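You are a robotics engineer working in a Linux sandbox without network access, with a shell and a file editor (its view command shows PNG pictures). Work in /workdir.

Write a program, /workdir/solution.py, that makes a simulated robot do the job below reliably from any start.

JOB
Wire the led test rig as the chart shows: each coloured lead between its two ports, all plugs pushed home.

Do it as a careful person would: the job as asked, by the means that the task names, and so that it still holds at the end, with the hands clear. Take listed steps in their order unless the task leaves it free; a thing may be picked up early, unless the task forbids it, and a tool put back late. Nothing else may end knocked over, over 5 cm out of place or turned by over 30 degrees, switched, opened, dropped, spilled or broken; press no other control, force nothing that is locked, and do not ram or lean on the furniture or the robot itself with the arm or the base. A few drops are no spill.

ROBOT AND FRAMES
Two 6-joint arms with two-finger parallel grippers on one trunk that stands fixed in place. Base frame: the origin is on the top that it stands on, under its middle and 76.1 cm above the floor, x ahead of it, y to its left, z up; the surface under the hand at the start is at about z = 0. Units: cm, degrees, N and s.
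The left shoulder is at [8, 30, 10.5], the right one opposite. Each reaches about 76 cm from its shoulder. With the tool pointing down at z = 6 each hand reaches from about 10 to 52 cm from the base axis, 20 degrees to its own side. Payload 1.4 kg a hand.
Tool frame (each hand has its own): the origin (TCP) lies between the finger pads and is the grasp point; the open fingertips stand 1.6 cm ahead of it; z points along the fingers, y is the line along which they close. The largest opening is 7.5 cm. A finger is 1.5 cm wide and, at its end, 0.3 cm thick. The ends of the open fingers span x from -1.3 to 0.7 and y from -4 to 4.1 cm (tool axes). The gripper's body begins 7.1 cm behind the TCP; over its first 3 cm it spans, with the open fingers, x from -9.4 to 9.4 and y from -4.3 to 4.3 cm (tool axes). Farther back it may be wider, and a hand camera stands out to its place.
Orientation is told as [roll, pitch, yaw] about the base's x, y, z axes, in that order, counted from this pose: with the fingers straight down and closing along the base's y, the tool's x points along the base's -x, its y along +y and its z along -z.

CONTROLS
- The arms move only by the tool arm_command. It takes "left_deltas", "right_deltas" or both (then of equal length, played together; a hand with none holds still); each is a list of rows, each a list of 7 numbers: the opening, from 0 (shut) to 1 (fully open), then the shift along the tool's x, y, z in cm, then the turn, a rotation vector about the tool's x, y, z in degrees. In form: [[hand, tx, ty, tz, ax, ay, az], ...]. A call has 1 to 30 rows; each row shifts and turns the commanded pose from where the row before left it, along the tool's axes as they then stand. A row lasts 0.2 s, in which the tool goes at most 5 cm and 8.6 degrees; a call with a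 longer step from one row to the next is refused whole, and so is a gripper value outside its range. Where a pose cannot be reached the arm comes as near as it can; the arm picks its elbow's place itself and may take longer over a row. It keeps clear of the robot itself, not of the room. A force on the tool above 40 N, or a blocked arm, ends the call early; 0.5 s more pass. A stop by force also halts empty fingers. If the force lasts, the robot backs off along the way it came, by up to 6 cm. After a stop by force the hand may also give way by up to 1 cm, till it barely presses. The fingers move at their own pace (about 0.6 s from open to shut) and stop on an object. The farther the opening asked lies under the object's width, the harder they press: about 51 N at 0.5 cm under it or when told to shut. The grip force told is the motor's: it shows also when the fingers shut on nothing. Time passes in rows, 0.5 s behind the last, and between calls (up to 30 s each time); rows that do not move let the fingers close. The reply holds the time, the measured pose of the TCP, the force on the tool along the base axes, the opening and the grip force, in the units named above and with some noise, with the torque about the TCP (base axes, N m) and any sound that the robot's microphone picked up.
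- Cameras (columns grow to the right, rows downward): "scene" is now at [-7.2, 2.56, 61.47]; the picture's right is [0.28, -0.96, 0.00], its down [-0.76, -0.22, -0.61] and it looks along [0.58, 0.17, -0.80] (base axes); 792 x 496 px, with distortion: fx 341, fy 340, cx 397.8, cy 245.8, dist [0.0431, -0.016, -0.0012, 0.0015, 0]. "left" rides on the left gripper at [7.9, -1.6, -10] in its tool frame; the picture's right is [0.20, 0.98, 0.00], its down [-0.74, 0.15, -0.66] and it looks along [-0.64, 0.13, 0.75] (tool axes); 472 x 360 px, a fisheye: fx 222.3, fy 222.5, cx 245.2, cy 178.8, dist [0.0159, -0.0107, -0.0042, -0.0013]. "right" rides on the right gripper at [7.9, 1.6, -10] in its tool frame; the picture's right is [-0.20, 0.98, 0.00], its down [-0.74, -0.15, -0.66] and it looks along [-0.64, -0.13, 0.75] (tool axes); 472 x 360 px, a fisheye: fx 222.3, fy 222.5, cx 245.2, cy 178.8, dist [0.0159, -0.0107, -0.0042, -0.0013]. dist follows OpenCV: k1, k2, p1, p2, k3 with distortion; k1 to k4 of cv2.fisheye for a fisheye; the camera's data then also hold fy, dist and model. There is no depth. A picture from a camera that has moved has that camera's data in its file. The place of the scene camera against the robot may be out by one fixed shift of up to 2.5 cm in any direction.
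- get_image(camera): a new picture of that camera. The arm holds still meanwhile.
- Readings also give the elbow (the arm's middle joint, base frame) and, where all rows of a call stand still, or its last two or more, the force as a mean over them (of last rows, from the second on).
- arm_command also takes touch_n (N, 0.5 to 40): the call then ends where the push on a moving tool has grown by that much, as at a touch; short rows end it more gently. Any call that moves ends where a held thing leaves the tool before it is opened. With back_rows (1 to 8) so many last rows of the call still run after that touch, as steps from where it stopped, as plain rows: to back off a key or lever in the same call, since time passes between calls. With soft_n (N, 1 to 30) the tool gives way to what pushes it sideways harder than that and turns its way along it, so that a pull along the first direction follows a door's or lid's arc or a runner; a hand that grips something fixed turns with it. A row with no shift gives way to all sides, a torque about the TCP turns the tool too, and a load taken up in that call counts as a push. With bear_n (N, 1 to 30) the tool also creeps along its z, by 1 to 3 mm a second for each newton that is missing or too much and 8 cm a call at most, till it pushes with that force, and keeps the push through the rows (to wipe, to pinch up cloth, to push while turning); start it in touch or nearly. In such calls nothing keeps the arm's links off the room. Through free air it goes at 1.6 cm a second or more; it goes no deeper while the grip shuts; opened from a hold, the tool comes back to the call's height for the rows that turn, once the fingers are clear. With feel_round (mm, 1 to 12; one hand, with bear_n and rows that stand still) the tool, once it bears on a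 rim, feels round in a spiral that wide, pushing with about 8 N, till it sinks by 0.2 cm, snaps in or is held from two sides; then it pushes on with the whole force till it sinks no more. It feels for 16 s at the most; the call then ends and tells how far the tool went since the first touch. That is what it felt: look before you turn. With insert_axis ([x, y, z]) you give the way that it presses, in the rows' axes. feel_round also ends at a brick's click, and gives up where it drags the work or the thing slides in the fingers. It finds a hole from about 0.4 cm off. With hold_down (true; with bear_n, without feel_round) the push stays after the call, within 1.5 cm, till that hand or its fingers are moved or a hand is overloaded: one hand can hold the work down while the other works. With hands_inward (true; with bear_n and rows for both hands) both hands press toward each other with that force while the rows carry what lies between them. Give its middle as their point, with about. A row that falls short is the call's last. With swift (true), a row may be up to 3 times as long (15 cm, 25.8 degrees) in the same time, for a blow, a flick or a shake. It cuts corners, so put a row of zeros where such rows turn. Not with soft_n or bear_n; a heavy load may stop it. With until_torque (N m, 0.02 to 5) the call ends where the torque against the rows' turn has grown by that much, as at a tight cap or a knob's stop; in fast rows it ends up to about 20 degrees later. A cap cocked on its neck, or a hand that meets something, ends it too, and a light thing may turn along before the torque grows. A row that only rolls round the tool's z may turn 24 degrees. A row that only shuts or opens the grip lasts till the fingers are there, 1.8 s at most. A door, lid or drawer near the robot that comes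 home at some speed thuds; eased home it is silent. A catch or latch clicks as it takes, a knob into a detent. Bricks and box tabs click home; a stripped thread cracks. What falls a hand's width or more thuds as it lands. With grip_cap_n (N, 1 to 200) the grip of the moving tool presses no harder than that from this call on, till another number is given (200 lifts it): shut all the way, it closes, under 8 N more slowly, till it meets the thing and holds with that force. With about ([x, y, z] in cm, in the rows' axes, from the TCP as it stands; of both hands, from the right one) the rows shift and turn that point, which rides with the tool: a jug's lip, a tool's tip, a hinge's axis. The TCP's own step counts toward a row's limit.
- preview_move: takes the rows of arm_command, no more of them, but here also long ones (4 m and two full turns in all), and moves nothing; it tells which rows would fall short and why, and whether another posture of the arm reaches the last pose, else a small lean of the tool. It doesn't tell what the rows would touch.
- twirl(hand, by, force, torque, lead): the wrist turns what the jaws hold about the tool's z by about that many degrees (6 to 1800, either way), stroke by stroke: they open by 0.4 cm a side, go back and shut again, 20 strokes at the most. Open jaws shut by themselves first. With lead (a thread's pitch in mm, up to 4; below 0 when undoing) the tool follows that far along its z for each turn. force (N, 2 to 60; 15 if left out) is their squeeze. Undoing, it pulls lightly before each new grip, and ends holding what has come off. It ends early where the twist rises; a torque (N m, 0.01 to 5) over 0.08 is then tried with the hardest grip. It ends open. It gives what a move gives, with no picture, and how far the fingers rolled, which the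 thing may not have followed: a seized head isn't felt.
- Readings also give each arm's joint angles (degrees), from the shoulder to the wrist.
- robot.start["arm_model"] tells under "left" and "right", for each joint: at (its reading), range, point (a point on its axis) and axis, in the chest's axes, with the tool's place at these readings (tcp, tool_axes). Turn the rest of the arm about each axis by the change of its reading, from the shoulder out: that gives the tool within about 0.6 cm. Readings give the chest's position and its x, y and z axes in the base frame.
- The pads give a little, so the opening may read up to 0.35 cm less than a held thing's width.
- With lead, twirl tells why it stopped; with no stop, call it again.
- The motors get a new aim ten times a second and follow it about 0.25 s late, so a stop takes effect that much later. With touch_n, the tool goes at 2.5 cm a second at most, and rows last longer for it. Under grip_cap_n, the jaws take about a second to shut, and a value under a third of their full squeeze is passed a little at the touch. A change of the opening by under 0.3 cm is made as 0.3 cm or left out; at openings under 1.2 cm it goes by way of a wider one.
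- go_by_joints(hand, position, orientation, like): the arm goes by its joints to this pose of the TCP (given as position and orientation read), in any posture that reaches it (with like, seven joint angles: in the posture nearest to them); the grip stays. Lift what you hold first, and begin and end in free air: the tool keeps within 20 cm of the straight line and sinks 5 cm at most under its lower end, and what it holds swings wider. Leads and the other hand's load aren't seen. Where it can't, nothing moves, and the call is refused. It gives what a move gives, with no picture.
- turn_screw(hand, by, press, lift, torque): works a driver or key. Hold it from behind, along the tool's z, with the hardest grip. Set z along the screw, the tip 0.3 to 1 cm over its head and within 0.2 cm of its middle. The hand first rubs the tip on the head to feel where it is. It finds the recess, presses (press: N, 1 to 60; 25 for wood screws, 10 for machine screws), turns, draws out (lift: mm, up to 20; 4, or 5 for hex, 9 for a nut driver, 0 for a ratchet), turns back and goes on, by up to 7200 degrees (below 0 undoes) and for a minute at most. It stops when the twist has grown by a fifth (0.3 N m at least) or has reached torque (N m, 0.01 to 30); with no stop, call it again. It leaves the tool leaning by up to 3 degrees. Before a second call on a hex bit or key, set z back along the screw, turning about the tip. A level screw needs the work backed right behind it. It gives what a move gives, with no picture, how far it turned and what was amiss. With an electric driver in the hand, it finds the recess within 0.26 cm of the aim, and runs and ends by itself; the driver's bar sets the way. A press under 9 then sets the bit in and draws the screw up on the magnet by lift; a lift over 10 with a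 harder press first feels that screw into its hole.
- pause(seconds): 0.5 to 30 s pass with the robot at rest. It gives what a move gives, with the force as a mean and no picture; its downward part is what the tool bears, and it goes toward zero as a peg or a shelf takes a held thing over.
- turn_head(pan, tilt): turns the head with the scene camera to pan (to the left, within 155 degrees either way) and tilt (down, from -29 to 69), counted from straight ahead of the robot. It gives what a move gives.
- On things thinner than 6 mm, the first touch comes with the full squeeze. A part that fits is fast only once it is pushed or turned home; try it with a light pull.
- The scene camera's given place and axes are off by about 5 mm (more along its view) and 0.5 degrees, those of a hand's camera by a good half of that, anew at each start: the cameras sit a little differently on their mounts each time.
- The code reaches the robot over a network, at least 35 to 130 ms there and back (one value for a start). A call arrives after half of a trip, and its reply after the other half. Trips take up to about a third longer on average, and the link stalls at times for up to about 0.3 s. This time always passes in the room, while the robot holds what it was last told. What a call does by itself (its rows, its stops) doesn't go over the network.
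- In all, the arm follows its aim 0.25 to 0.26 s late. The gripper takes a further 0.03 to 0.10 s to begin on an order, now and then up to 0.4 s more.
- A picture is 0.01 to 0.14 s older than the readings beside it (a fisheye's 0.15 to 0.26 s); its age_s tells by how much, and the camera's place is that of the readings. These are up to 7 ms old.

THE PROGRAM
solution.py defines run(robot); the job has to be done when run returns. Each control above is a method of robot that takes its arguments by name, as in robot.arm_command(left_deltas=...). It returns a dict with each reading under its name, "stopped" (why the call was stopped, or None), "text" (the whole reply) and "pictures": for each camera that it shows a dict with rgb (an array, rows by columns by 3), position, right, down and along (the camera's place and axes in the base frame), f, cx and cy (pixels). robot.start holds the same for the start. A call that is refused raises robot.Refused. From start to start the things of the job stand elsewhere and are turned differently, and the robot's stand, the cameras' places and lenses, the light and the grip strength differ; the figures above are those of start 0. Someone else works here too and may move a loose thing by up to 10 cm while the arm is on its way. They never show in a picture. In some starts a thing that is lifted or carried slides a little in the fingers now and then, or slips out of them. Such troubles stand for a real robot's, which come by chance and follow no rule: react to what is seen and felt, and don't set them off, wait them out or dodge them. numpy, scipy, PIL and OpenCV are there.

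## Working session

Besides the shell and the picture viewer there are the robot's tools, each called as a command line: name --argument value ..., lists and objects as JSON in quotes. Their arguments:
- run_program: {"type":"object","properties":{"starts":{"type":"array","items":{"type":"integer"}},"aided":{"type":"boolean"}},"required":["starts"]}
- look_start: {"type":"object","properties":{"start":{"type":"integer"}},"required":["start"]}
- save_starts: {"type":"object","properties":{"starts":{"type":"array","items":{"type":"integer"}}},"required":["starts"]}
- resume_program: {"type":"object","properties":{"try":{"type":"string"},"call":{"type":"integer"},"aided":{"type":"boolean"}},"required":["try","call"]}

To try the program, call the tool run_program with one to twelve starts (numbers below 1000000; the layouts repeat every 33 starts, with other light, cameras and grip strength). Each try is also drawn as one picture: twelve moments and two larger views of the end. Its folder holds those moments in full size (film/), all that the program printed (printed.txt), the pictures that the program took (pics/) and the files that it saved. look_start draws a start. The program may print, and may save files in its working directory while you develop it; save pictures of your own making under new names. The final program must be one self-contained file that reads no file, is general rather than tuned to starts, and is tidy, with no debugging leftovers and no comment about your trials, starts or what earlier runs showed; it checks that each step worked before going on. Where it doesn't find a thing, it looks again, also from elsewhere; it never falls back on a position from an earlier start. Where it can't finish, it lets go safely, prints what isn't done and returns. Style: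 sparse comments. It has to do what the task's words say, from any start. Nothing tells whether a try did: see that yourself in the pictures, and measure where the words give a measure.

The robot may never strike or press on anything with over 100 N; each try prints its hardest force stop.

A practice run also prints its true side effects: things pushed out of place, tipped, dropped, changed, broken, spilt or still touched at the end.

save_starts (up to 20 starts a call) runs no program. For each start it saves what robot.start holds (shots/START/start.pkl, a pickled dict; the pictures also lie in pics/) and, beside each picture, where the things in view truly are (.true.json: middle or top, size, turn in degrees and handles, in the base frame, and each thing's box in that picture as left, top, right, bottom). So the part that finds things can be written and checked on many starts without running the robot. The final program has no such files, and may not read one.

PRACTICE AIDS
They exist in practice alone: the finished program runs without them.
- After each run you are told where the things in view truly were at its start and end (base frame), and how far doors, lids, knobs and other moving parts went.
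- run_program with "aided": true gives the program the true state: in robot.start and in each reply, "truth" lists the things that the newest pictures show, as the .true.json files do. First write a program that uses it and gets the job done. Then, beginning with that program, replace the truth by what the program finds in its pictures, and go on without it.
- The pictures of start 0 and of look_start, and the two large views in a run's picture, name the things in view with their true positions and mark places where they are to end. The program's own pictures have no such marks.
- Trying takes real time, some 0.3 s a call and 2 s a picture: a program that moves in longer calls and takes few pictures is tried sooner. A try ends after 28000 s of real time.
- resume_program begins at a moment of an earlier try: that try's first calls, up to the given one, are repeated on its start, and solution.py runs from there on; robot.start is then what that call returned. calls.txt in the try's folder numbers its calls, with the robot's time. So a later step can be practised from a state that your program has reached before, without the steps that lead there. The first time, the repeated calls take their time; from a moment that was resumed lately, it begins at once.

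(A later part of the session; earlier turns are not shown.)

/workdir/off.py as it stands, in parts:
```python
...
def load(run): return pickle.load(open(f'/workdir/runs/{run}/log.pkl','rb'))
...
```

```bash
cd /workdir; cat src/52_fitter.py src/55_plan.py
```

```text
GRIP = np.array([1.05, 0, -1.08])
LOW = 2.0


def parked(arm, middle):
    """Out of the scene camera's way, yet clear of the wall beside a bench whose middle is at this y."""
    return tool_frame([27, max(arm.sign * 36.5, middle + 11 - BENCH_SIDE), 18], TILT)


def over(plug, height=0.0, skew=0):
    """The hand's pose for taking a plug or a piece of cable, so much higher and turned against it."""
    return frame(plug[:3] + [0, 0, height], turn([0, 0, plug[3] + skew])) @ frame(-GRIP)


def flip(skew):
    """Shutting fingers turn what they take into line with them, one way round or the other."""
    return 180 * (abs(skew) > 90)


def raised(pose, height):
    return frame([0, 0, height]) @ pose


class Fitter(Hand):
    """A hand that takes plugs up and sets them into ports; held is the plug's frame in the hand."""

    FREE = np.array([0.3, 0.06, 0.1, 2.0, 1.5, 1.5])
    TOUCHING = np.array([0.08, 0.06, 0.08, 2.0, 1.5, 1.5])
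    HOME = 1.4
    SNAG = 14
    held = frame(GRIP)

    def park(self):
        self.arm.opening = 0
        self.arm.move(parked(self.arm, self.rig[1, 3]))
        self.arm.sync()

    def leave(self):
        """Lets go, rises and parks."""
        if self.arm.opening < OPENING:
            self.arm.grip(OPENING)
        here = self.pose
        back = 1.5 * (here[0, 3] > -7)
        self.go(here @ frame([-back / 3, 0, 2.5]), raised(here, max(13.5 - here[2, 3], 3)) @ frame([-back, 0, 0]), pace=2)
        self.park()

    def within_reach(self, step):
        """As much of this step from where the hand stands as the arm has room for."""
        step = np.array(step)
        return next((share * step for share in (1, 0.6, 0.3) if self.reaches(self.pose @ frame(share * step)) > 0), 0 * step)

    def bear(self, point, force):
        """From now on this point of the hand presses with this force."""
        self.arm.load = self.arm.strain(apply(self.LEVEL, point), self.rig[:3, :3] @ force)

    def hover(self, thing, skew, entry):
        """A look at the thing from above the place where the fingers will come down."""
        self.go(*(over(thing, height, skew) @ frame(entry) for height in (11, 6)))
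        return View(self.look())

    def descend(self, thing, skew, entry):
        """Goes down at the entry and in under the hanging cables; shut fingers let none in between them."""
        low = over(thing, LOW, skew)
        self.go(*[low @ frame(entry + [0, 0, z]) for z in (4, -0.2) if entry.any()], low, pace=2)

    def sight_plug(self, colour, plug, skew, entry):
        """Brings the hand down over the plug and measures how it lies."""
        view = self.hover(plug, skew, entry)
        plug, clear = view.fit_plug(colour, plug, np.array([0.6, 0.6, 0, 6, 8]))
        note("pick", colour, 6, plug, clear, self.marks, skew, entry, cam=view.camera, plug=plug)
        if clear > 0.12:
            self.descend(flat(plug), skew, entry)
            view = View(self.look())
            plug, clear = view.fit_plug(colour, plug, np.array([0.15, 0.3, 0, 3, 4]))
            note("pick", colour, 2, plug, clear, self.marks, skew, cam=view.camera, plug=plug)
        return flat(plug) if clear > 0.12 else None

    def sight_cable(self, colour, piece, skew, entry):
        view = self.hover(piece, skew, entry)
        piece, clear = view.fit_cable(colour, piece)
        note("cable", colour, piece, clear, self.marks, skew, entry, cam=view.camera)
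        if clear < 0.1:
            return None
        self.descend(piece, skew, entry)
        return piece

    def straddle(self, plug, skew, height):
        """Opens the fingers just above the thing and lowers them on both sides of it."""
        above = over(plug, 1.5, skew)
        self.go(above, pace=2)
        self.arm.settle(self.reading(above), np.zeros(3), np.array([0.3, 0.12, 0.2, 3, 3, 2]), 2)
        self.arm.grip(OPENING)
        self.go(over(plug, height, skew), pace=0.7)

    def measure_hold(self, plug, skew=0):
        """The fingers have set the plug's side and heading; its place along them and its rise are as it lay."""
        self.look()
        held = inv(self.pose) @ plug_frame(plug)
        rise = np.degrees(np.arcsin((held[:3, :3] @ turn([0, 0, skew]))[2, 0]))
        self.held = frame(held[:3, 3] * [1, 0, 1], turn([0, -rise, 0]) @ turn([0, 0, flip(skew)]))
        note("shut", np.r_[self.held[:3, 3], rise], self.arm.width, self.arm.stopped, self.arm.force, cam=self.cam, mount=self.mount)

    def holds(self):
        return 1.0 < self.arm.width < 1.3

    def take_plug(self, plug, skew):
        """The cable often props a plug up: it is pressed flat in a light grip before it is held fast."""
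        self.straddle(plug, skew, 0.3)
        self.arm.grip(0, squeeze=3)
        note("light", self.arm.width, self.arm.squeeze, self.pose[2, 3])
        self.bear(GRIP, [0, 0, -9])
        self.arm.glide(self.arm.aims([self.reading(over(plug, -0.1, skew))], 3)[-1], 9)
        note("flat", self.arm.width, self.arm.force, self.pose[2, 3])
        self.arm.grip(0)
        self.measure_hold(plug, skew)
        self.held[2, 3] = min(self.held[2, 3], GRIP[2])  # as high as it can sit with the fingertips on the table
        self.arm.ease()
        return self.holds()

    def take_cable(self, piece, skew):
        self.straddle(piece, skew, -0.3)
        self.arm.grip(0)
        note("pinch", self.arm.width)
        return self.arm.width < 0.6

    def carry(self, *poses):
        """Stops where the lead catches on something."""
        self.go(*poses, pace=2.5, touch_n=self.SNAG)
        note("carry", self.arm.stopped, self.arm.width, self.arm.force)
        return not self.arm.stopped

    def put(self, low):
        return self.carry(raised(low, max(self.pose[2, 3] - low[2, 3], 1.2)), low)

    def at_port(self, port, depth, y=0.0, z=0.0):
        """The hand's pose with the pin's tip so deep in the port and so far off its middle."""
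        return frame(PORTS[port] + [depth - TIP, y, z]) @ inv(self.held)

    @property
    def tip(self):
        return apply(self.held, [TIP, 0, 0])

    def miss(self, port):
        return apply(self.pose, self.tip) - PORTS[port]

    def aim(self, port, start):
        self.look(port)
        self.go(self.at_port(port, *start), pace=1)
        for _ in range(2):
            self.look(port)
            self.say("aim", port, cam=self.cam, mount=self.mount)
            if np.all(np.abs(self.miss(port) - start) < [0.4, 0.12, 0.2]):
                break
            self.arm.settle(self.reading(self.at_port(port, *start)), apply(self.LEVEL, self.tip), self.FREE, 2)

    def feel(self, port, aside, span):
        """Sets the pin lightly on the ring above the hole and strokes down; tells whether it caught in the hole."""
        arm = self.arm
        self.aim(port, (-0.8, aside, span))
        self.go(self.at_port(port, 0.3, aside, span), pace=0.3)
        lag, caught = arm.lag.copy(), False
        self.bear(self.tip, [3, 0, 0])
        arm.play([arm.q + arm.lead(0)] * 2)
        self.look(port)
        self.say("touch", port, cam=self.cam, mount=self.mount)
        touch = now = self.miss(port)
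        for _ in range(3):
            if now[2] < span - 0.35 or abs(now[1] - aside) > 0.25:
                arm.trim(self.reading(self.at_port(port, now[0], aside, span)), apply(self.LEVEL, self.tip), self.TOUCHING)
                now = self.miss(port)
                self.say("raise", port)
        for z in np.arange(span - 0.1, -span - 0.35, -0.2):
            arm.trim(self.reading(self.at_port(port, now[0], aside, z)), apply(self.LEVEL, self.tip), self.TOUCHING)
            now = self.miss(port)
            self.say("stroke%.2f" % z, port)
            caught = z < 0 and (now[0] > touch[0] + 0.2 or now[2] > z + 0.3)
            if caught:
                break
        arm.lag, arm.load = lag, np.zeros(6)
        note("felt", caught)
        return caught

    def push(self, port, least):
        """Pushes along the port's axis till the plug snaps home, unless it goes less far than least.

        A plug that sits askew in the fingers jams, so it is then rocked about its tip."""
        arm, sounds, start = self.arm, self.arm.robot.sounds, self.miss(port)
        snaps, strain = sounds.count("snap"), arm.strain(apply(self.LEVEL, self.tip), self.rig[:3, 0])
        level = self.at_port(port, self.HOME, *start[1:])
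        lead = arm.aims([self.reading(level)], 3)[-1] - arm.solve(self.reading(level), arm.q)
        for force, rise in ((6, 0), (12, 0), (16, 0), (16, 4), (16, 8), (16, -4), (16, -8), (24, -4), (24, 0), (24, 5), (30, 0)):
            rest = lead + arm.solve(self.reading(level @ frame(self.tip, turn([0, -rise, 0])) @ frame(-self.tip)), arm.q)
            most = max(f for f in range(force + 1) if np.linalg.norm(gap(arm.pose, arm.forward(rest + f * strain)[0])[:3]) < 17.5)
            arm.play([rest + most * strain] * 2)
            self.say("push%d/%d" % (force, rise), port)
            went, home = self.miss(port) - start, sounds.count("snap") > snaps
            note("lead", arm.stopped, most, home)
            inside = np.abs(went[1:]).max() < 1.2 and (force != 12 or went[0] > least)
            if home or not inside:
                break
        arm.ease()
        self.say("eased", port)
        return home, home or inside

    def insert(self, port):
        """Tells whether the plug is home, and whether it is in the port at all."""
        for aside, span in ((0, 0.35), (0, 0.55), (0.2, 0.75), (-0.2, 0.75)):
            if self.feel(port, aside, span) and self.holds():
                home, inside = self.push(port, 0.4)
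                if inside:
                    return home, inside
            self.go(frame([-1.5, 0, 0]) @ self.pose, self.at_port(port, -1.8), pace=1)
            if not self.holds():
                break
        return False, False

    def press(self, port):
        """Takes hold of a plug that sits in its port and pushes it; tells whether it snapped home."""
        plug = seated(port) + [-0.4, 0, -0.15, 0, 3]
        self.go(over(plug, 8), over(plug, 3))
        self.look()
        self.straddle(plug, 0, -0.2)
        self.arm.grip(0)
        self.measure_hold(plug)
        return self.holds() and self.push(port, -1)[0]


def course(first, second):
    """Where a lead between these plugs comes to lie, seen from above."""
    plugs = np.array([first, second])
    a, d = along_plug(plugs, [-2.3])[:, 0, :2]
    b, c = [a, d] - plug_axis(plugs)[:, :2] * np.sqrt(max(CABLE ** 2 - (a - d) @ (a - d), 1)) / 1.65
    t = np.linspace(0, 1, 30)[:, None]
    return np.vstack([first[:2], (1 - t) ** 3 * a + 3 * t * (1 - t) * ((1 - t) * b + t * c) + t ** 3 * d, second[:2]])


def cover(curve, plug, width=2.0):
    """How likely a cable along the curve is to be in the way of fingers that take the plug."""
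    return np.exp(-cdist(curve, along_plug(plug[None], [-1.5, -0.5, 0.5])[0, :, :2], "sqeuclidean").min() / width ** 2)


def landing(first, second, port):
    """Where the second plug of a lead is drawn to when the first is put into this port, and how likely it is to tangle."""
    side = np.sign(second[1] - first[1])
    away, ahead, heading = side * (first[1] - PORT_Y[port]), -FRONT - first[0], side * second[3]
    drag = np.array([[-1.2, -0.48, -0.62, -0.09], [0.6, -0.28, 0.13, 0.03], [-15, 4.7, 4, 0.65]])
    x, aside, turned = drag @ [1, min(away, 7), ahead, heading]
    y = PORT_Y[port] + side * min(side * (second[1] - PORT_Y[port]) + aside, 18)
    return np.array([min(x, -TIP), y, BODY, side * np.clip(turned, -40, 90), 0]), np.clip((-away - 2.5) / 2.5, 0, 1.5)


def plan(loose, wired, reachable):
    """The colour, plug and port to begin with, in the order of the loose leads that buries the fewest plugs."""
    hanging = {colour: course(*map(seated, ports)) for colour, ports in CHART.items()}
    lying = {colour: course(*ends) for colour, ends in loose.items()}
    ways = {colour: [] for colour in loose}
    for colour, ends in loose.items():
        for (first, second), (port, last) in itertools.product(itertools.permutations(ends), itertools.permutations(CHART[colour])):
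            drawn, tangle = landing(first, second, port)
            crossed = (second[1] - first[1]) * (PORT_Y[last] - PORT_Y[port]) < 0
            own = (tangle + cover(course(seated(port), drawn)[:12], drawn) + 0.3 * crossed + 0.2 * (drawn[3] / 60) ** 2
                   + 0.5 * (not reachable(first, port)) + 0.4 * (not reachable(drawn, last)))
            hook = abs(PORT_Y[last] - PORT_Y[port]) / 60
            after = {other: 0.7 * (cover(curve, first) + cover(curve, drawn)) + hook * (cdist(curve, lying[colour]).min() < 1)
                     for other, curve in hanging.items()}
            before = {other: cover(curve, first, 1.5) + 0.4 * cover(curve, drawn) for other, curve in lying.items() if other != colour}
            ways[colour].append((own, after, before, first, port))

    @functools.lru_cache(None)
    def best(done):
        return min(((own + sum(after[other] for other in done) + sum(before[other] for other in set(before) - done)
                     + best(done | {colour})[0], (colour, first, port))
                    for colour in loose if colour not in done for own, after, before, first, port in ways[colour]),
                   key=lambda way: way[0], default=(0, None))
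    note("plan", best(frozenset(wired))[0])
    return best(frozenset(wired))[1]


class LooseEnd:
    """A plug on the table, its cable as far as that shows, and what lies and hangs round them."""

    FOOT = np.array(list(itertools.product(np.linspace(-1.2, 0.2, 5), np.linspace(-1.15, 1.15, 7), [-0.2])))
    SHAFT = np.array(list(itertools.product(np.linspace(-3.2, 0.6, 9), (-0.5, 0, 0.5), [0])))

    def __init__(self, view, colour, plug, filled):
        self.view, self.colour, self.plug, self.filled = view, colour, plug, filled
        self.path = view.trace(colour, plug)
        self.anchors = [along_plug(seated(port)[None], [BACK])[0, 0] for port in CHART[colour] if port in filled]
        loose = {PORT_COLOUR[port] for port in PORT_COLOUR if port not in filled} - {colour if self.anchors else None}
        self.lying = view.things(loose, (colour, self.path))
        self.hanging = view.things({PORT_COLOUR[port] for port in filled}, (colour, self.path))

    def overhead(self, points):
        """How clearly a cable from a port shows over each of these places, and how high it hangs there."""
        x, y = points[:, 0], points[:, 1]
        z = np.clip(4.9 + 0.25 * x, 0.3, PORT_Z)
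        shown = np.max([self.view.camera.sample(np.c_[x, y, z * share], self.hanging) for share in (0.85, 1.1)], 0)
        behind = (np.abs(y[:, None] - PORT_Y[list(self.filled)]) < 0.6).any(1) & (x > -6)
        return np.minimum(np.maximum(shown, behind), 0.6), z

    def crowd(self, piece, skew=0):
        """How clearly something else shows on the table where the fingers would stand."""
        foot = apply(plug_frame(piece + [0, 0, 0, skew, 0]), self.FOOT)
        shown, z = self.overhead(foot)
        return min(max(self.view.camera.sample(foot, self.lying).max(), (shown * (z < 2)).max()), 0.6)

    def entry(self, hand, piece, skew):
        """The cost and the place, in the hand's axes, at which the fingers can come down past the hanging cables."""
        best = (0.6, np.zeros(3))
        for back, aside in itertools.product((0, 1.5, 3, 5), (0, 1, -1, 2, -2, 3, -3)):
            cost, offset = 0.025 * back + 0.05 * abs(aside), np.array([-back, aside, 0])
            if cost < best[0]:
                shown, z = self.overhead(apply(plug_frame(piece + [0, 0, 0, skew, 0]), self.SHAFT + offset))
                cost += (shown * (z >= 2)).max()
                low = over(piece, LOW, skew) @ frame(offset)
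                if cost < best[0] and clearance(low, self.filled) > 0.3 and hand.reaches(low) > 0:
                    best = (cost, offset)
        return best

    def grasps(self):
        """Each way to take the plug or its cable: its cost, the length of lead ahead of it, the piece and the skew."""
        for i, piece in enumerate(self.path[:13 if self.anchors else None]):
            faint = 0 if i == 0 else max(0.25 - self.view.ridge(self.colour, piece[None])[0], 0)
            for skew in (0, 20, -20, 180, 160, -160) if i == 0 else (0, 25, -25, 45, -45, 180, 145, -145) * (i > 2):
                askew = abs(abs(skew) - flip(skew)) / 150 + flip(skew) / 400
                yield 2 * self.crowd(piece, skew) + 3 * faint + 0.03 * i + askew, i * STEP, piece, skew

    def spring(self, spot):
        """How far a plug laid here would spring away: a lead with one end in a port rests with the other splayed beside it."""
        if not self.anchors:
            return abs(spot[3]) / 100 + max(spot[0] + 8, 0) / 4
        aside, back = spot[1] - self.anchors[0][1], -3.5 - spot[0]
        crossed = aside * (self.plug[1] - self.anchors[0][1]) < -2 * abs(aside)
        return max(4.5 + 0.7 * back - abs(aside), 0) / 6 + abs(np.sign(aside) * min(7 * back, 60) - spot[3]) / 200 + 0.5 * crossed

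    def spots(self, piece, length):
        """Each place to draw the plug to by this piece of its lead: its cost, the plug there and the piece there."""
        chord = unit(self.plug[:3] - piece[:3]) if length else plug_axis(piece)
        headings = (0, 35, -35, 85, -85) if length < 4 else piece[3:4]
        for x, y, heading in itertools.product(np.arange(-12, 8, 1.5), range(-10, 11), headings):
            move = np.array([x, y, 0.0])
            there, ahead = np.r_[piece[:3] + move, heading, 0], move @ chord
            aside = move - ahead * chord
            if length < 4:
                spot = np.r_[there[:3] + length * plug_axis(there), heading, 0]
            else:
                spot = self.plug + np.r_[ahead * chord + aside * np.exp(-length / 10), 0, 0]
            slack = min([CABLE - length - np.linalg.norm(there[:3] - anchor) for anchor in self.anchors], default=CABLE)
            if -21 < spot[0] < -5 and np.linalg.norm(spot[:2] - self.plug[:2]) > 2.5 and slack > 2:
                crossing = self.overhead(np.linspace(piece[:3], there[:3], 20))[0].max()
                roof = self.overhead(apply(plug_frame(spot), self.SHAFT))[0].max()
                effort = 0.02 * abs(ahead) + 0.015 * (1 + length / 4) * (np.linalg.norm(aside) + 2 * max(ahead, 0))
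                yield 2 * self.crowd(spot) + 0.6 * (crossing + roof) + effort + self.spring(spot), spot, there
```

```bash
cd /workdir; cat src/60_job.py; cat build.sh final.sh steps.py steps2.py e11.py e13.py dbg.py; cat t33.py
```

```text
class Lost(Exception):
    """The rig can't be made out."""


class Job:
    CLEAR, FAINT, CROWDED = 0.8, 0.4, 0.4
    TRIES, PRESSES = 18, 8

    def __init__(self, robot):
        self.robot, self.face = Link(robot), Face()
        self.arms, self.hands = [Arm(self.robot, side) for side in ("left", "right")], []
        self.filled, self.home, self.tried, self.doubtful = set(), set(), set(), []
        self.tries, self.fetches, self.presses = (collections.Counter() for _ in range(3))
        self.failed, self.tugged, self.unseen = [], [], []
        self.pops, self.last_port = 0, 0

    def picture(self):
        return Camera(self.robot.get_image(camera="scene")["pictures"]["scene"])

    def locate(self):
        """The rig's frame and the scene camera's pose in it."""
        for pan, tilt in ((0, 50), (12, 45), (-12, 45), (0, 58)):
            self.robot.turn_head(pan=pan, tilt=tilt)
            camera = self.picture()
            rig, clear = find_rig(camera)
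            if clear > 3:
                camera = camera.at(inv(rig) @ camera.T)
                return rig, self.face.align(camera, camera.T, np.array([1.5, 1.5, 1.5, 0.4, 0.4, 0.4]))[0].T
        raise Lost("the row of ports was not found")

    def survey_view(self, hand, y):
        """A picture of the boxes from about this place along them, with its true pose."""
        spread = np.array([1.5, 1.2, 1.2, 3.5, 3, 3])
        poses = [frame([x, y + aside, 12.5], turn([0, pitch, 0])) for x, aside, pitch in ((-8, 0, -20), (-6, 1, -15), (-5, -1, -12))]
        for pose in sorted(poses, key=lambda pose: hand.reaches(pose) < 0):
            hand.go(pose)
            guess = hand.snap()
            camera, marks = self.face.align(search_ports(guess, spread), guess.T, spread, reaches=(0.6, 0.4, 0.3))
            note("survey", y, marks)
            if marks >= 5:
                return camera, hand.arm.q
        raise Lost(f"the {hand.arm.side} hand's camera did not find the ports")

    def survey(self):
        for arm in self.arms:
            arm.move(tool_frame([39, arm.sign * 29.5, 16], 8), tool_frame([34, arm.sign * 30, 18], 20), parked(arm, 11))
            arm.sync()
        rig, self.eye = self.locate()
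        self.hands, cameras = [Fitter(arm, rig, self.face, self.filled) for arm in self.arms], []
        for hand in self.hands:
            views = [self.survey_view(hand, hand.arm.sign * y) for y in (8, 25)]
            hand.seat([camera for camera, _ in views])
            for camera, q in views:
                hand.correct(camera, q)
                cameras.append(camera)
            hand.park()
        self.face.learn(cameras)

    @staticmethod
    def near(places, colour, point):
        return sum(other == colour and np.linalg.norm(place[:2] - point[:2]) < 1.5 for other, place in places)

    def free(self, colour):
        return sorted(set(CHART[colour]) - self.filled)

    def candidates(self, view, colour):
        """What may be this lead's loose plugs, each with how clearly it shows, the clearest first."""
        anchors = PORTS[[port for port in CHART[colour] if port in self.filled]]
        found = [(clear - 0.25 * self.near(self.unseen, colour, plug), plug) for plug, clear in view.find_plugs(colour)
                 if not any(hand.hides(view.eye, plug[:3]) for hand in self.hands)
                 and np.all(cdist(anchors, plug[None, :3]) < CABLE + 4)]
        found.sort(key=lambda f: -f[0])
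        note("loose", colour, *[np.r_[p[[0, 1, 3]], c] for c, p in found[:3]], cam=view.camera)
        return found[:len(self.free(colour))]

    def search(self, colour, found):
        """Looks for a plug of this lead with a hand's camera, from along the row of boxes, first where one may lie."""
        likely = found[0][1][1] if found and found[0][0] > self.FAINT else PORT_Y[list(CHART[colour])].mean()
        for y in np.clip(likely + np.array([0, 12, -12, 24, -24]), -36, 36)[:3 if self.tries[colour] < 6 else None]:
            pose = frame([-11, y, 13], turn([0, 15, 0]))
            hand = max(self.hands, key=lambda hand: hand.reaches(pose))
            hand.go(pose)
            view = View(hand.look())
            hand.park()
            found = found + [(clear, plug) for clear, plug in self.candidates(view, colour) if abs(plug[1] - y) < 12]
            clear, plug = max(found, key=lambda f: f[0], default=(0, None))
            note("search", colour, y, clear)
            if clear > self.CLEAR:
                break
        return plug if clear > self.FAINT else None

    def choose(self, view):
        """The next lead's colour, with the plug to take and its port; a lead is finished before another is begun."""
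        left = [colour for colour in CHART if self.free(colour) and self.tries[colour] < self.TRIES]
        if not left:
            return None
        turns = min(self.tries[colour] // 6 for colour in left)
        found = {colour: self.candidates(view, colour) for colour in left if self.tries[colour] // 6 == turns}
        ends = {colour: [plug for clear, plug in found[colour] if clear > self.CLEAR] for colour in found}
        begun = [colour for colour in ends if len(self.free(colour)) == 1]
        whole = {colour: plugs for colour, plugs in ends.items() if len(plugs) == 2}
        if whole and not begun:
            return plan(whole, [colour for colour in CHART if not self.free(colour)], self.reachable)
        colour = (begun or list(ends))[0]
        plug = ends[colour][0] if ends[colour] else self.search(colour, found[colour])
        if plug is None and begun:
            plug = view.far_end(colour, *self.filled.intersection(CHART[colour]))
            note("search", colour, "by cable", plug)
        return colour, plug, min(self.free(colour), key=lambda port: 0 if plug is None else abs(PORT_Y[port] - plug[1]))

    def hand_for(self, low, *goals):
        """The hand that best reaches down to this pose and on to the goals, if there is room for it."""
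        if clearance(low, self.filled) < 0.3:
            return None
        ease = [hand.reaches(low, raised(low, 10), *goals) for hand in self.hands]
        return self.hands[int(np.argmax(ease))] if max(ease) > 3 else None

    def reachable(self, plug, port):
        return self.hand_for(over(plug), over(seated(port))) is not None

    def spot_for(self, hand, end, piece, length, skew, port):
        """The cost and the hand's pose at the best place to which it can draw the plug, best one with the port in reach."""
        best = (np.inf, None)
        for cost, spot, there in sorted(end.spots(piece, length), key=lambda spot: spot[0]):
            if cost >= best[0]:
                break
            low = over(there, 0, flip(skew))
            if clearance(low, self.filled) > 0.3 and hand.reaches(low) > 3:
                best = min(best, (cost + 0.5 * (not self.reachable(spot, port)), low), key=lambda way: way[0])
        return best

    def way_to_fetch(self, end, port):
        grasps = [(cost + 0.6 * self.near(self.tugged, end.colour, piece), length, piece, skew)
                  for cost, length, piece, skew in end.grasps()]
        best, tried = (np.inf, None), set()
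        for cost, length, piece, skew in sorted(grasps, key=lambda grasp: grasp[0]):
            hand = cost < best[0] and (length, flip(skew)) not in tried and self.hand_for(over(piece, 0, skew))
            if hand:
                tried.add((length, flip(skew)))
                more, low = self.spot_for(hand, end, piece, length, skew, port)
                cost += end.entry(hand, piece, skew)[0] + more
                best = min(best, (cost, (hand, piece, length, skew, low)), key=lambda way: way[0])
        note("cost", best[0])
        return best[1]

    def way_to_wire(self, end, port):
        """The cost of taking the plug as it lies, with the hand and the skew for that."""
        hands = {skew: self.hand_for(over(end.plug, 0, skew), over(seated(port))) for skew in (0, 20, -20)}
        cost, hand, skew = min(((end.crowd(end.plug, skew) + 0.3 * end.entry(hand, end.plug, skew)[0] + abs(skew) / 200, hand, skew)
                                for skew, hand in hands.items() if hand), key=lambda way: way[0], default=(np.inf, None, 0))
        return cost + 0.25 * self.near(self.failed, end.colour, end.plug), hand, skew

    def fetch(self, end, hand, piece, length, skew, low):
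        """Draws a plug into the open, by its body or by a free piece of its cable."""
        note("tug", end.colour, end.plug, apply(low, GRIP), length, skew, end.crowd(end.plug), path=end.path)
        self.tugged.append((end.colour, piece))
        self.fetches[end.colour] += 1
        seen = (hand.sight_cable if length else hand.sight_plug)(end.colour, piece, skew, end.entry(hand, piece, skew)[1])
        if seen is None:
            self.unseen.append((end.colour, end.plug))
        elif (hand.take_cable if length else hand.take_plug)(seen, skew):
            if hand.carry(raised(hand.pose, 1) @ frame(hand.within_reach([-1.5 if abs(skew) < 90 else 0, 0, 0]))):
                hand.put(low)
        hand.leave()

    def wire(self, end, hand, skew, port):
        """Takes the plug up, out the way that the fingers came in, and sets it into the port."""
        note("wire", end.colour, end.plug, end.crowd(end.plug, skew), port)
        self.failed.append((end.colour, end.plug))
        self.fetches[end.colour], entry = 0, end.entry(hand, end.plug, skew)[1]
        plug = hand.sight_plug(end.colour, end.plug, skew, entry)
        if plug is None:
            self.unseen.append((end.colour, end.plug))
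        elif hand.take_plug(plug, skew):
            ahead = end.crowd(np.r_[along_plug(plug[None], [2])[0, 0], plug[3:]]) > self.CROWDED
            out = hand.within_reach(entry - [3.5 if ahead else 2.3, 0, 0])
            way = [hand.pose @ frame(step) for step in (out * [0.5, 0.5, 0] + [0, 0, 0.4], out + [0, 0, 1.3], out + [0, 0, 6.5])]
            if hand.carry(*way, hand.at_port(port, -2, z=3.5), hand.at_port(port, -2, z=0.3)):
                home, inside = hand.insert(port)
                self.record(port, home, inside)
                self.tried.add(port)
                if not inside:
                    self.lay_down(hand, end.view, port)
            elif hand.holds():
                hand.go(raised(hand.pose, way[-1][2, 3] - hand.pose[2, 3]), *way[::-1], pace=2)
        hand.leave()

    def lay_down(self, hand, view, port):
        """Backs away from the port with the plug and lays it on a free place near it."""
        if hand.holds():
            hand.go(frame([-4.5, 0, 0]) @ hand.pose, pace=1)
            plug = flat(seated(port)) - [6, 0, 0, 0, 0]
            low = self.spot_for(hand, LooseEnd(view, PORT_COLOUR[port], plug, self.filled), plug, 0, 0, port)[1]
            hand.put(over(plug) if low is None else low)

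    def record(self, port, home, inside):
        for ports, member in ((self.home, home), (self.filled, inside)):
            (ports.add if member else ports.discard)(port)
        if home:
            for places in (self.failed, self.tugged, self.unseen):
                places[:] = [place for place in places if place[0] != PORT_COLOUR[port]]

    def press(self, view, port):
        """Pushes a plug home with a new grip; one that still won't go is drawn out again."""
        note("press", PORT_COLOUR[port], port)
        hand, was_home = max(self.hands, key=lambda hand: hand.reaches(over(seated(port)))), port in self.home
        self.presses[port] += 1
        home, inside = hand.press(port), hand.holds()
        if was_home and (home or not inside):
            self.pops += 1
        stuck = inside and not (home or was_home) and self.presses[port] % 2 == 0
        self.record(port, inside and (home or was_home), inside and not stuck)
        if stuck:
            self.tried.add(port)
            self.lay_down(hand, view, port)
        hand.leave()

    def suspect(self, view):
        """A port whose plug isn't known to be home: it hasn't snapped in, it doesn't show, or a plug was heard popping out."""
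        shown = [view.shows(PORT_COLOUR[port], along_plug(seated(port)[None], [-0.8, -0.3, 0.2])).mean() for port in range(len(PORTS))]
        note("shown", np.array(shown), sorted(self.filled), cam=view.camera)
        self.filled.update(port for port in self.tried if shown[port] > 0.55)
        self.tried.clear()
        pops = self.robot.sounds.count("pop")
        if pops <= self.pops:
            self.doubtful = []
        elif not self.doubtful:
            self.doubtful = sorted(self.home, key=lambda port: (shown[port] > 0.48, abs(port - self.last_port)))
        if len(self.doubtful) == 1:
            self.pops = pops
        if self.doubtful:
            return self.doubtful.pop(0)
        hidden = [port for port in self.home if shown[port] < 0.3 and self.presses[port] < 2]
        return min(hidden + [port for port in self.filled - self.home if self.presses[port] < self.PRESSES], default=None)

    def step(self):
        """Looks at the table and does the next thing; tells whether there was any."""
        view = View(self.picture().at(self.eye))
        port = self.suspect(view)
        if port is not None:
            self.press(view, port)
            return True
        choice = self.choose(view)
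        if choice is None:
            return False
        colour, plug, port = choice
        self.tries[colour] += 1 if plug is not None else 3
        if plug is not None:
            end, self.last_port = LooseEnd(view, colour, plug, self.filled), port
            cost, hand, skew = self.way_to_wire(end, port)
            way = None if hand and (cost < self.CROWDED or self.fetches[colour] >= 2) else self.way_to_fetch(end, port)
            if way:
                self.fetch(end, *way)
            elif hand:
                self.wire(end, hand, skew, port)
        return True

    def work(self):
        for _ in range(4):
            try:
                while self.step():
                    note("filled", len(self.filled), self.robot.sounds.count("pop"))
                    pass
                return
            except self.robot.Refused as refusal:
                print("A move was refused:", refusal)
                for hand in self.hands:
                    hand.leave()


def run(robot):
    job = Job(robot)
    try:
        job.survey()
        job.work()
    except (Lost, robot.Refused) as trouble:
        print("Stopped:", trouble)
        for arm in job.arms:
            arm.grip(OPENING)
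    for port in sorted(set(PORT_COLOUR) - job.home):
        print(f"Not done: the {PORT_COLOUR[port]} lead is not home in port {port + 1} from the left.")
    if len(job.home) == len(PORTS):
        print("All plugs are home.")
#!/bin/sh
cd /workdir; if [ -n "$1" ]; then cat src/*.py dbg.py "$@" > solution.py; else cat src/*.py > solution.py; fi; python3 -m py_compile solution.py
python3 lint.py
#!/bin/sh
cd /workdir; cat src/*.py | grep -v -E '^\s*(note|self\.say)\(' > solution.py; python3 -m py_compile solution.py; python3 lint.py
STEPS=45
OLD='024_start125'; MISSING=[8]; STEPS=10
_run,_step=run,Job.step
def step(self):
    self.n=getattr(self,'n',0)+1
    if self.n>STEPS: self.picture(); return False
    return _step(self)
Job.step=step
def run(robot):
    robot=Spy(robot); SPY[0]=robot; t=time.process_time()
    global print
    out=[]; import builtins; p=builtins.print; print=lambda *a: out.append(' '.join(map(str,a)))
    try: _run(robot)
    finally: robot.save(); p(len([o for o in out if o.startswith('Not')]),'missing',[o for o in out if not o.startswith('Not')],'cpu %.0f'%(time.process_time()-t))
_run=run
def run(robot):
    S,L=pickle.load(open('/workdir/runs/%s/log.pkl'%OLD,'rb'))
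    class Replay:
        start=S; Refused=robot.Refused; it=iter(L); live=False
        def __getattr__(s,name):
            if s.live: return getattr(robot,name)
            def f(**kw):
                e=next(s.it); assert e['name']==name,(e['name'],name); return dict(e['r'],text='')
            return f
    rep=Replay(); spy=Spy(rep); SPY[0]=spy; job=Job(spy); job.survey(); rep.live=True
    for arm in job.arms: arm.take(robot.start); arm.aim=arm.q.copy(); arm.opening=0; arm.sync()
    job.filled.update(set(range(14))-set(MISSING)); job.home.update(job.filled)
    try:
        for _ in range(STEPS):
            if not job.step(): break
            note("filled", len(job.filled), job.robot.sounds.count("pop"))
    finally: spy.save(); print(len(job.home))
import pickle, time
np.set_printoptions(precision=2, suppress=True, linewidth=200)
class Spy:
    def __init__(s, robot): s.r=robot; s.start=robot.start; s.Refused=robot.Refused; s.log=[]; s.n=0; s.last=dict(robot.start); s.tag=''
    def __getattr__(s, name):
        f=getattr(s.r,name)
        def g(**kw):
            r=f(**kw); s.n+=1; s.last.update(r)
            if 'pictures' in r: pass
            s.log.append(dict(n=s.n,name=name,kw=kw,tag=s.tag,r={k:v for k,v in r.items() if k!='text' or r.get('stopped')}))
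            return r
        return g
    def save(s): pickle.dump((s.start,s.log),open('log.pkl','wb'))
SPY=[None]
def fmt(v): return np.array2string(np.asarray(v),precision=2,suppress_small=True,max_line_width=300) if isinstance(v,(np.ndarray,np.floating,float)) else str(v)
def note(*a,**k):
    if a[0]=='marks': k['hand'].marks=a[1]; return
    s=SPY[0]; open('notes.txt','a').write(f"{s.n} t{s.last['t']:.0f} "+' '.join(map(fmt,a))+'\n')
    if 'cam' in k: k['cam']=k['cam'].T
    s.log[-1].setdefault('notes',[]).append(a); s.log[-1].setdefault('more',{}).update(k)
def true_plug(colour,near):
    P=[t for t in SPY[0].last.get('truth',[]) if t['name']==colour+' test plug']
    if not P: return None
    t=min(P,key=lambda t:np.linalg.norm(np.array(t['centre'])-near)); return np.r_[t['centre'],t['yaw']+90,t.get('tilt',0)]
def true_near(hand,plug):
    P=[t for t in SPY[0].last.get('truth',[]) if 'plug' in t['name']]
    return P
def _say(self, tag, port, **more):
    P = self.pose @ self.held
    note(tag, PORT_COLOUR[port], port, self.miss(port), turn_of(P[:3, :3]), "true", true_plug(PORT_COLOUR[port], apply(self.rig, P[:3, 3])), "F", self.arm.force, self.marks, **more)
Fitter.say=_say
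_look=Hand.look
def _look2(self,*a):
    self.cam=_look(self,*a); return self.cam
Hand.look=_look2
from off import *
# patches of seated plugs from every scene picture -> v/seat.pkl
out=[]
x,y=np.meshgrid(np.arange(-5.5,1.01,.1),np.arange(-1.5,1.51,.1),indexing='ij')
for d in sorted(sum([glob.glob(f'runs/{r}*') for r in sys.argv[1].split(',')],[])):
    S,L=load(d[5:])
    for e,c in shots(L,'scene'):
        sh=[a for a in e.get('notes',[]) if a[0]=='shown']
        if not sh: continue
        v=View(c.at(e['more']['cam']))
        for p in sh[0][2]:
            P=np.dstack([x,y+PORT_Y[p],0*x+PORT_Z]); out.append((d[5:],e['n'],p,v.shows(PORT_COLOUR[p],P),v.camera.sample(P).astype(np.uint8)))
pickle.dump(out,open('v/seat.pkl','wb')); print(len(out))
```

```bash
cd /workdir; cat off.py a24.py; awk '$1>=460 && $1<=482' runs/026_start1003/notes.txt | cut -c1-220
```

```text
import glob,pickle,types,sys
src=''.join(open(f).read() for f in sorted(glob.glob('/workdir/src/*.py')))
exec(compile(src,'sol','exec'))
np.set_printoptions(precision=2, suppress=True, linewidth=200)
def load(run): return pickle.load(open(f'/workdir/runs/{run}/log.pkl','rb'))
def shots(L,side=None,tag=None): return [(e,Camera(p)) for e in L if e['name']=='get_image' for k,p in e['r']['pictures'].items() if (side in(None,k)) and (tag is None or e['tag'].startswith(tag))]
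def save(n,im):
    im=np.clip(im,0,255).astype(np.uint8); cv2.imwrite('/workdir/v/'+n+'.png',np.ascontiguousarray(im[...,::-1]) if im.ndim==3 else im)
def sheet(ims,n):
    ims=list(ims); ims+=[ims[0]*0]*(-len(ims)%n); return np.vstack([np.hstack(ims[i:i+n]) for i in range(0,len(ims),n)])
def crop(rgb,u,v,r=70,s=3): return cv2.resize(cv2.getRectSubPix(np.clip(rgb,0,255).astype(np.uint8),(2*r,2*r),(float(u),float(v))),None,fx=s,fy=s,interpolation=cv2.INTER_CUBIC)
SP=np.array([1.5,1.2,1.2,3,3,3])
def survey(L,its=2):
    rig,_=find_rig(shots(L,'scene')[0][1]); F=Face()
    pri=[c.at(inv(rig)@c.T) for e,c in shots(L,None,'survey')]
    cams=[F.align(search_ports(c,SP),c.T,SP,reaches=(.6,.4,.3))[0] for c in pri]
    return rig,F,pri,cams
def tplugs(truth): return [(t['name'].split()[0],np.r_[t['centre'],t.get('yaw_deg',t.get('yaw',0))+90,0]) for t in truth if 'plug' in t['name']]
def draw(im,cam,plug,s=1,off=(0,0),col=(255,0,255)):
    P,_=outline(cam.T[:3,3],plug[None])
    for u in cam.pixels(P[0]): cv2.circle(im,tuple(int(v) for v in ((u-off+.5)*s-.5).round()),1,col,-1)
def plugcrop(cam,plug,r=35,s=4,extra=()):
    u=cam.pixels(plug[:3]).round(); im=crop(cam.rgb,u[0]-.5,u[1]-.5,r,s)
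    for p in extra: draw(im,cam,p,s,u-r,(0,255,255))
    draw(im,cam,plug,s,u-r); return im[::-1,::-1] if cam.fisheye else im
def data():
    D=pickle.load(open('/workdir/v/D.pkl','rb'))
    for d in D:
        c=Camera.__new__(Camera); c.__dict__=d['cam']; c.rgb=c.rgb.astype(np.float32); d['cam']=c
    return D
def truth_near(d,p):
    """true plug (rig z, rise) nearest to rig point p"""
    P=apply(d['read']@inv(d['cam'].T),p)
    t=min(d['truth'],key=lambda t:np.linalg.norm(np.array(t['centre'])[:2]-P[:2]))
    if np.linalg.norm(np.array(t['centre'])[:2]-P[:2])>3.5: return None
    return np.r_[t['centre'],t['yaw']+90,t.get('tilt',90)-90]
from off import *
# every change of depth of a plug that has been home
for d in sorted(sum([glob.glob(f'runs/{r}*') for r in sys.argv[1].split(',')],[])):
    S,L=load(d[5:]); state={}; act=''
    xs=[t['centre'][0] for e in L for t in e['r'].get('truth',[]) if 'plug' in t['name'] and abs(t['centre'][2]-4)<.1]
    home=np.median(xs)
    for e in L:
        for t in e['r'].get('truth',[]):
            x,y,z=t['centre']
            if 'plug' in t['name'] and abs(z-4)<.35 and x>home-1.3:
                k=(t['name'][:3],round(y/2.1+.3)); k=next((o for o in state if o[0]==k[0] and abs(state[o][1]-y)<1),k)
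                if k in state and abs(state[k][0]-x)>.05 or k not in state and x>home-.05:
                    if k in state: print(d[5:],e['n'],k[0],y,'%.1f>%.1f'%(state[k][0],x),act,[a[0] for a in e.get('notes',[])],e['r'].get('heard'))
                    state[k]=(x,y)
        for a in e.get('notes',[]):
            if a[0] in('wire','tug','press'): act=f"{e['n']}:{a[0]} {a[1]} {a[-1] if a[0]!='tug' else ''}"
462 t668 filled 11 0
463 t668 shown [0.98 0.4  0.97 1.07 1.   0.44 1.   1.   0.81 1.01 1.02 0.   0.8  0.  ] [0, 2, 3, 4, 5, 6, 7, 8, 9, 10, 12]
463 t668 loose black [-3.26 30.17 43.2   1.07]
463 t668 loose purple [ -7.35 -29.08  -2.84   1.3 ] [ -7.81 -33.74  -4.1    1.28]
463 t668 wire black [-3.26 30.17  0.64 43.2   0.  ] 0.05 1
465 t672 pick black 6 [-3.49 30.11  0.75 47.77 -4.28] 0.31 7 0 [-3 -1  0]
467 t675 pick black 2 [-3.81 30.27  0.69 48.64 -1.74] 0.19 0 0
471 t681 light 0. 33.7 1.73
472 t683 flat 0. [-1.6 -1.5 16.5] 1.47
474 t684 shut [ 1.06 -0.   -0.83  0.02] 0. False [-1.8 -2.3 15.9]
479 t693 filled 11 0
480 t693 shown [1.   0.41 0.96 1.07 1.01 0.44 1.   0.99 0.83 1.01 1.03 0.   0.79 0.  ] [0, 2, 3, 4, 5, 6, 7, 8, 9, 10, 12]
480 t693 loose black [-5.8  31.64 59.34  1.15]
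480 t693 loose purple [ -7.75 -33.71  -3.71   1.29] [ -7.45 -29.22  -5.     1.27]
480 t693 wire black [-5.8  31.64  0.64 59.34  0.  ] 0.06 1
482 t697 pick black 6 [-5.8  31.64  0.78 63.55 -5.41] 0.36 9 0 [-3 -1  0]
```

```bash
cd /workdir; cat a21.py; python3 a21.py 026 | tail -30; python3 s.py 026 bad | cut -c1-160 | tail -50
```

```text
from off import *
# every stop or shortfall outside pushes
for d in sorted(sum([glob.glob(f'runs/{r}*') for r in sys.argv[1].split(',')],[])):
    S,L=load(d[5:])
    for i,e in enumerate(L):
        st=e['r'].get('stopped'); tags=[a[0] for f in L[max(i-1,0):i+1] for a in f.get('notes',[])]
        if st and 'lead' not in tags:
            sd='left' if 'left_deltas' in e['kw'] else 'right'; b=L[i-1]['r']
            print(d[9:],e['n'],st[11:58],'/',len(e['kw'][sd+'_deltas']),tags[-2:],'from',np.round(b.get(sd+'_position',0)),'to',np.round(e['r'][sd+'_position']),'F',np.round(b.get(sd+'_ft_force',0)),np.round(e['r'][sd+'_ft_force']))
start1013 17 row 3 (right hand): the arm was blocked; the co / 6 ['survey'] from 0 to [ 30. -19.  13.] F 0 [ 0. -3.  1.]
start160 259 row 3 (right hand): the force on the tool passe / 3 [] from [ 37. -19.   5.] to [ 36. -19.   4.] F [ 1. -1.  0.] [-1. -0.  4.]
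start163 269 row 1 (right hand): the held thing left the too / 18 ['carry'] from [40. -2.  2.] to [39. -2.  3.] F [-1. -0.  5.] [-1.  0.  0.]
start2005 562 row 1 (left hand): the force on the tool passed / 2 ['pinch'] from [23. 25.  1.] to [24. 25.  2.] F [-3.  3. 12.] [-2.  0.  1.]
start3012 134 row 2 (right hand): the held thing left the too / 2 ['light'] from [35.  4.  3.] to [36.  5.  3.] F [0. 1. 1.] [-0.  0.  2.]
== 026_start162 clean 11 of 15 t t761
  234 wire gre (-18,-32,-33)>12 s 16/4!
  342 wire blu (-12,1,56)>7 W1.16 g1.26,-0.7 s 16/0!
  448 tug yel (-14,-12,-27)>(-22,-9) s4 k0 cr0.5
  496 wire yel (-12,-4,42)>6 cr0.38 e-1.5,0 s 16/4!
== 026_start163 clean 10 of 17 t t896
  254 wire blu (-4,3,7)>10 e-1.5,0 W1.06 g0.65,-1.93 SNAG
  274 tug blu (-4,4,6)>(-10,3) s4 k0 cr0.03
  323 wire bla (-13,30,16)>1 W1.16 g0.77,-0.78^^^ s 6/0!
  364 wire bla (-12,37,54)>5 c0.24 s 16/0!
  430 wire red (-6,18,-6)>2 e0,-2 W0.0 g-0.06,-2.17
  481 wire ora (-16,8,74)>3^^^ S(-0.1,-0.5) s 12/0?^^^ s 16/4!
  556 wire ora (-11,7,79)>4 e0,1^^^ s 12/0? s 16/4!
== 026_start2001 clean 11 of 14 t t722
  123 wire ora (-4,14,1)>3 s 16/4!
  259 wire gre (-9,-17,30)>8 W1.15 g1.29,-0.66 s 16/0!
  418 wire pur (-18,-28,25)>11 cr0.31 s 16/4!
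== 026_start2005 clean 12 of 22 t t974
  128 tug ora (-11,4,-29)>(-9,7) s0 k-20 cr0.55 W1.16 g0.71,-1.53
  399 tug bla (-13,31,9)>(-16,38) s3 k0 cr0.6
  414 wire pur (-5,-32,-7)>11 s 16/4!
  448 wire pur (-6,-36,-39)>13 e0,-2 s 16/4!
  483 tug bla (-12,38,-47)>(-18,32) s5 k0 cr0.53
  497 wire bla (-14,32,-9)>1 cr0.37 W0.0 g0.3,-1.36
  515 tug bla (-14,33,20)>(-17,30) s0 k0 cr0.17
  535 wire bla (-17,30,-1)>1 SNAG
  555 tug bla (-19,31,-10)>(-23,21) s2 k-45 cr0.18
  567 tug bla (-18,31,-34)>(-13,38) s0 k-20 cr0.19 W0.0 g1.37,-0.82
== 026_start3006 clean 9 of 15 t t795
  92 wire yel (-11,-12,11)>9 s 16/4!
  128 wire yel (-3,-6,2)>6 s 16/4!
  197 wire gre (-4,-16,-36)>8 cr0.35 e0,-1 c0.23 s 16/0!
  231 tug pur (-5,-27,-27)>(-17,-26) s6 k0 cr0.42
  311 wire blu (-10,-2,6)>7 s 12/0? s 16/0!
  500 wire bla (-6,35,25)>5 e0,1^ S(-0.0,-0.7)^ s 12/0!
== 026_start3012 clean 12 of 26 t t1124
  126 wire blu (-8,1,54)>7 W0.0 g-0.14,-2.23
  143 wire blu (-8,1,57)>7 W1.15 g1.48,-0.45 s 16/0!
  180 wire ora (-13,8,-2)>4 W0.0 g0.48,-1.13
  342 wire red (-16,18,-18)>2 SNAG
  362 tug red (-17,18,-21)>(-19,15) s0 k-20 cr0.14
  381 wire red (-15,22,-8)>2 SNAG
  401 wire red (-16,22,-11)>0 SNAG
  460 wire yel (-4,-15,-31)>9 e-1.5,0 W0.0 g0.57,-2.33
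  479 tug yel (-3,-15,-32)>(-11,-8) s4 k-25 cr0.6 e-1.5,0
  493 wire yel (-8,-13,-29)>9 W0.11 g0.63,-1.13
  543 wire gre (-18,-21,-31)>12 c0.24^^^ s 12/0!
  616 tug red (-16,6,71)>(-19,7) s0 k0 cr0.07
  674 tug red (-13,-10,-104)>(-10,3) s3 k0 cr0.6 e0,-2
  689 wire red (-9,-3,-74)>0 e0,-3 c0.24 W0.0 g1.03,-0.74
```

```bash
cd /workdir; cat hv.py; cat > a25.py <<'E'
from off import *
S,L=load('026_start1003')
for e in L:
    if 463<=e['n']<=480:
        r=e['r']; print(e['n'],e['name'],np.round(r.get('left_position',0),2),np.round(r.get('left_orientation',0)),r.get('left_grip_width'),r.get('left_ft_force'),[ (t['name'][:3],t['centre'],t['yaw']) for t in r.get('truth',[]) if t['name'][:3] in('red','bla') and 'plug' in t['name'] and t['centre'][1]>28])
E
python3 a25.py; python3 hv.py 026_start1003:465,467,474
```

```text
from off import *
# hand pictures by call number: hv.py run:n,n,n run:n ...
ims=[]
for a in sys.argv[1:]:
    run,ns=a.split(':'); S,L=load(run)
    for n in map(int,ns.split(',')):
        e,c=min(shots(L),key=lambda s:abs(s[0]['n']-n))
        im=c.rgb[::-1,::-1] if c.fisheye else cv2.resize(c.rgb[170:400,190:600],(472,265))
        im=np.ascontiguousarray(np.pad(im,((0,360-im.shape[0]),(0,0),(0,0))))
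        cv2.putText(im,f"{run[9:]}:{e['n']} "+' '.join(str(x) for a in e.get('notes',[])[:1] for x in a[:3] if isinstance(x,(str,int))),(5,20),0,.6,(255,255,0),2); ims.append(im)
save('b',sheet(ims,3))
463 get_image 0 0 None None [('bla', [41.4, 34.0, 0.7], -42.0), ('red', [43.4, 35.6, 4.0], -90.0)]
464 arm_command [39.08 29.89  8.02] [ -3. -41.  43.] 0.0 [-0.2, 1.0, 2.1] [('bla', [41.4, 34.0, 0.7], -42.0), ('red', [43.4, 35.6, 4.0], -90.0)]
465 get_image 0 0 None None [('bla', [41.4, 34.0, 0.7], -42.0), ('red', [43.4, 35.6, 4.0], -90.0)]
466 arm_command [40.75 32.73  3.92] [ -4. -42.  48.] 0.0 [-3.0, -0.7, 0.1] [('bla', [41.4, 34.0, 0.7], -42.0), ('red', [43.4, 35.6, 4.0], -90.0)]
467 get_image 0 0 None None [('bla', [41.4, 34.0, 0.7], -42.0), ('red', [43.4, 35.6, 4.0], -90.0)]
468 arm_command [40.57 32.73  3.62] [ -4. -42.  49.] 0.0 [4.2, -1.0, 0.0] [('bla', [40.9, 34.3, 0.7], -38.0), ('red', [43.4, 35.6, 4.0], -90.0)]
469 arm_command [40.69 32.68  3.68] [ -5. -42.  49.] 2.19 [4.4, -1.2, -0.9] [('bla', [40.1, 35.1, 0.7], -34.0), ('red', [43.4, 35.6, 4.0], -91.0)]
470 arm_command [40.75 32.76  3.07] [ -5. -42.  50.] 2.19 [-3.8, -1.3, 7.2] [('bla', [40.0, 35.1, 0.6], -33.0), ('red', [43.4, 35.6, 3.9], -91.0)]
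471 arm_command [40.42 33.03  2.42] [ -4. -42.  49.] 0.0 [-2.4, -0.5, 4.6] [('bla', [40.0, 35.1, 0.7], -33.0), ('red', [43.4, 35.6, 4.0], -90.0)]
472 arm_command [40.31 32.9   2.15] [ -4. -42.  49.] 0.0 [-1.6, -1.5, 16.5] [('bla', [40.0, 35.1, 0.7], -33.0), ('red', [43.4, 35.6, 4.0], -90.0)]
473 arm_command [40.31 32.9   2.15] [ -4. -42.  49.] 0.0 [-1.8, -2.3, 15.9] [('bla', [40.0, 35.1, 0.7], -33.0), ('red', [43.4, 35.6, 4.0], -90.0)]
474 get_image 0 0 None None [('bla', [40.0, 35.1, 0.7], -33.0), ('red', [43.4, 35.6, 4.0], -90.0)]
475 arm_command [40.44 32.95  2.47] [ -4. -42.  49.] 0.0 [-3.0, -0.2, 4.9] [('bla', [40.0, 35.1, 0.7], -33.0), ('red', [43.4, 35.6, 4.0], -90.0)]
476 arm_command [40.43 32.99  2.49] [ -4. -42.  50.] 1.97 [-5.7, -0.2, 2.3] [('bla', [39.0, 35.7, 0.7], -27.0), ('red', [43.2, 35.7, 4.0], -94.0)]
477 arm_command [38.91 31.99 14.19] [ -4. -42.  50.] 2.19 [0.3, 0.4, -3.4] [('bla', [39.0, 35.7, 0.7], -27.0), ('red', [43.1, 35.6, 4.0], -90.0)]
478 arm_command [26.85 36.52 18.2 ] [  0. -40.   0.] 0.0 [1.3, -1.3, -1.4] [('bla', [39.0, 35.7, 0.7], -27.0), ('red', [43.1, 35.6, 4.0], -90.0)]
479 go_by_joints [26.84 36.43 18.21] [  0. -40.  -0.] 0.0 [0.9, -0.6, -2.5] [('bla', [39.0, 35.7, 0.7], -27.0), ('red', [43.1, 35.6, 4.0], -90.0)]
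480 get_image 0 0 None None [('bla', [39.0, 35.7, 0.7], -27.0), ('red', [43.1, 35.6, 4.0], -90.0)]
```

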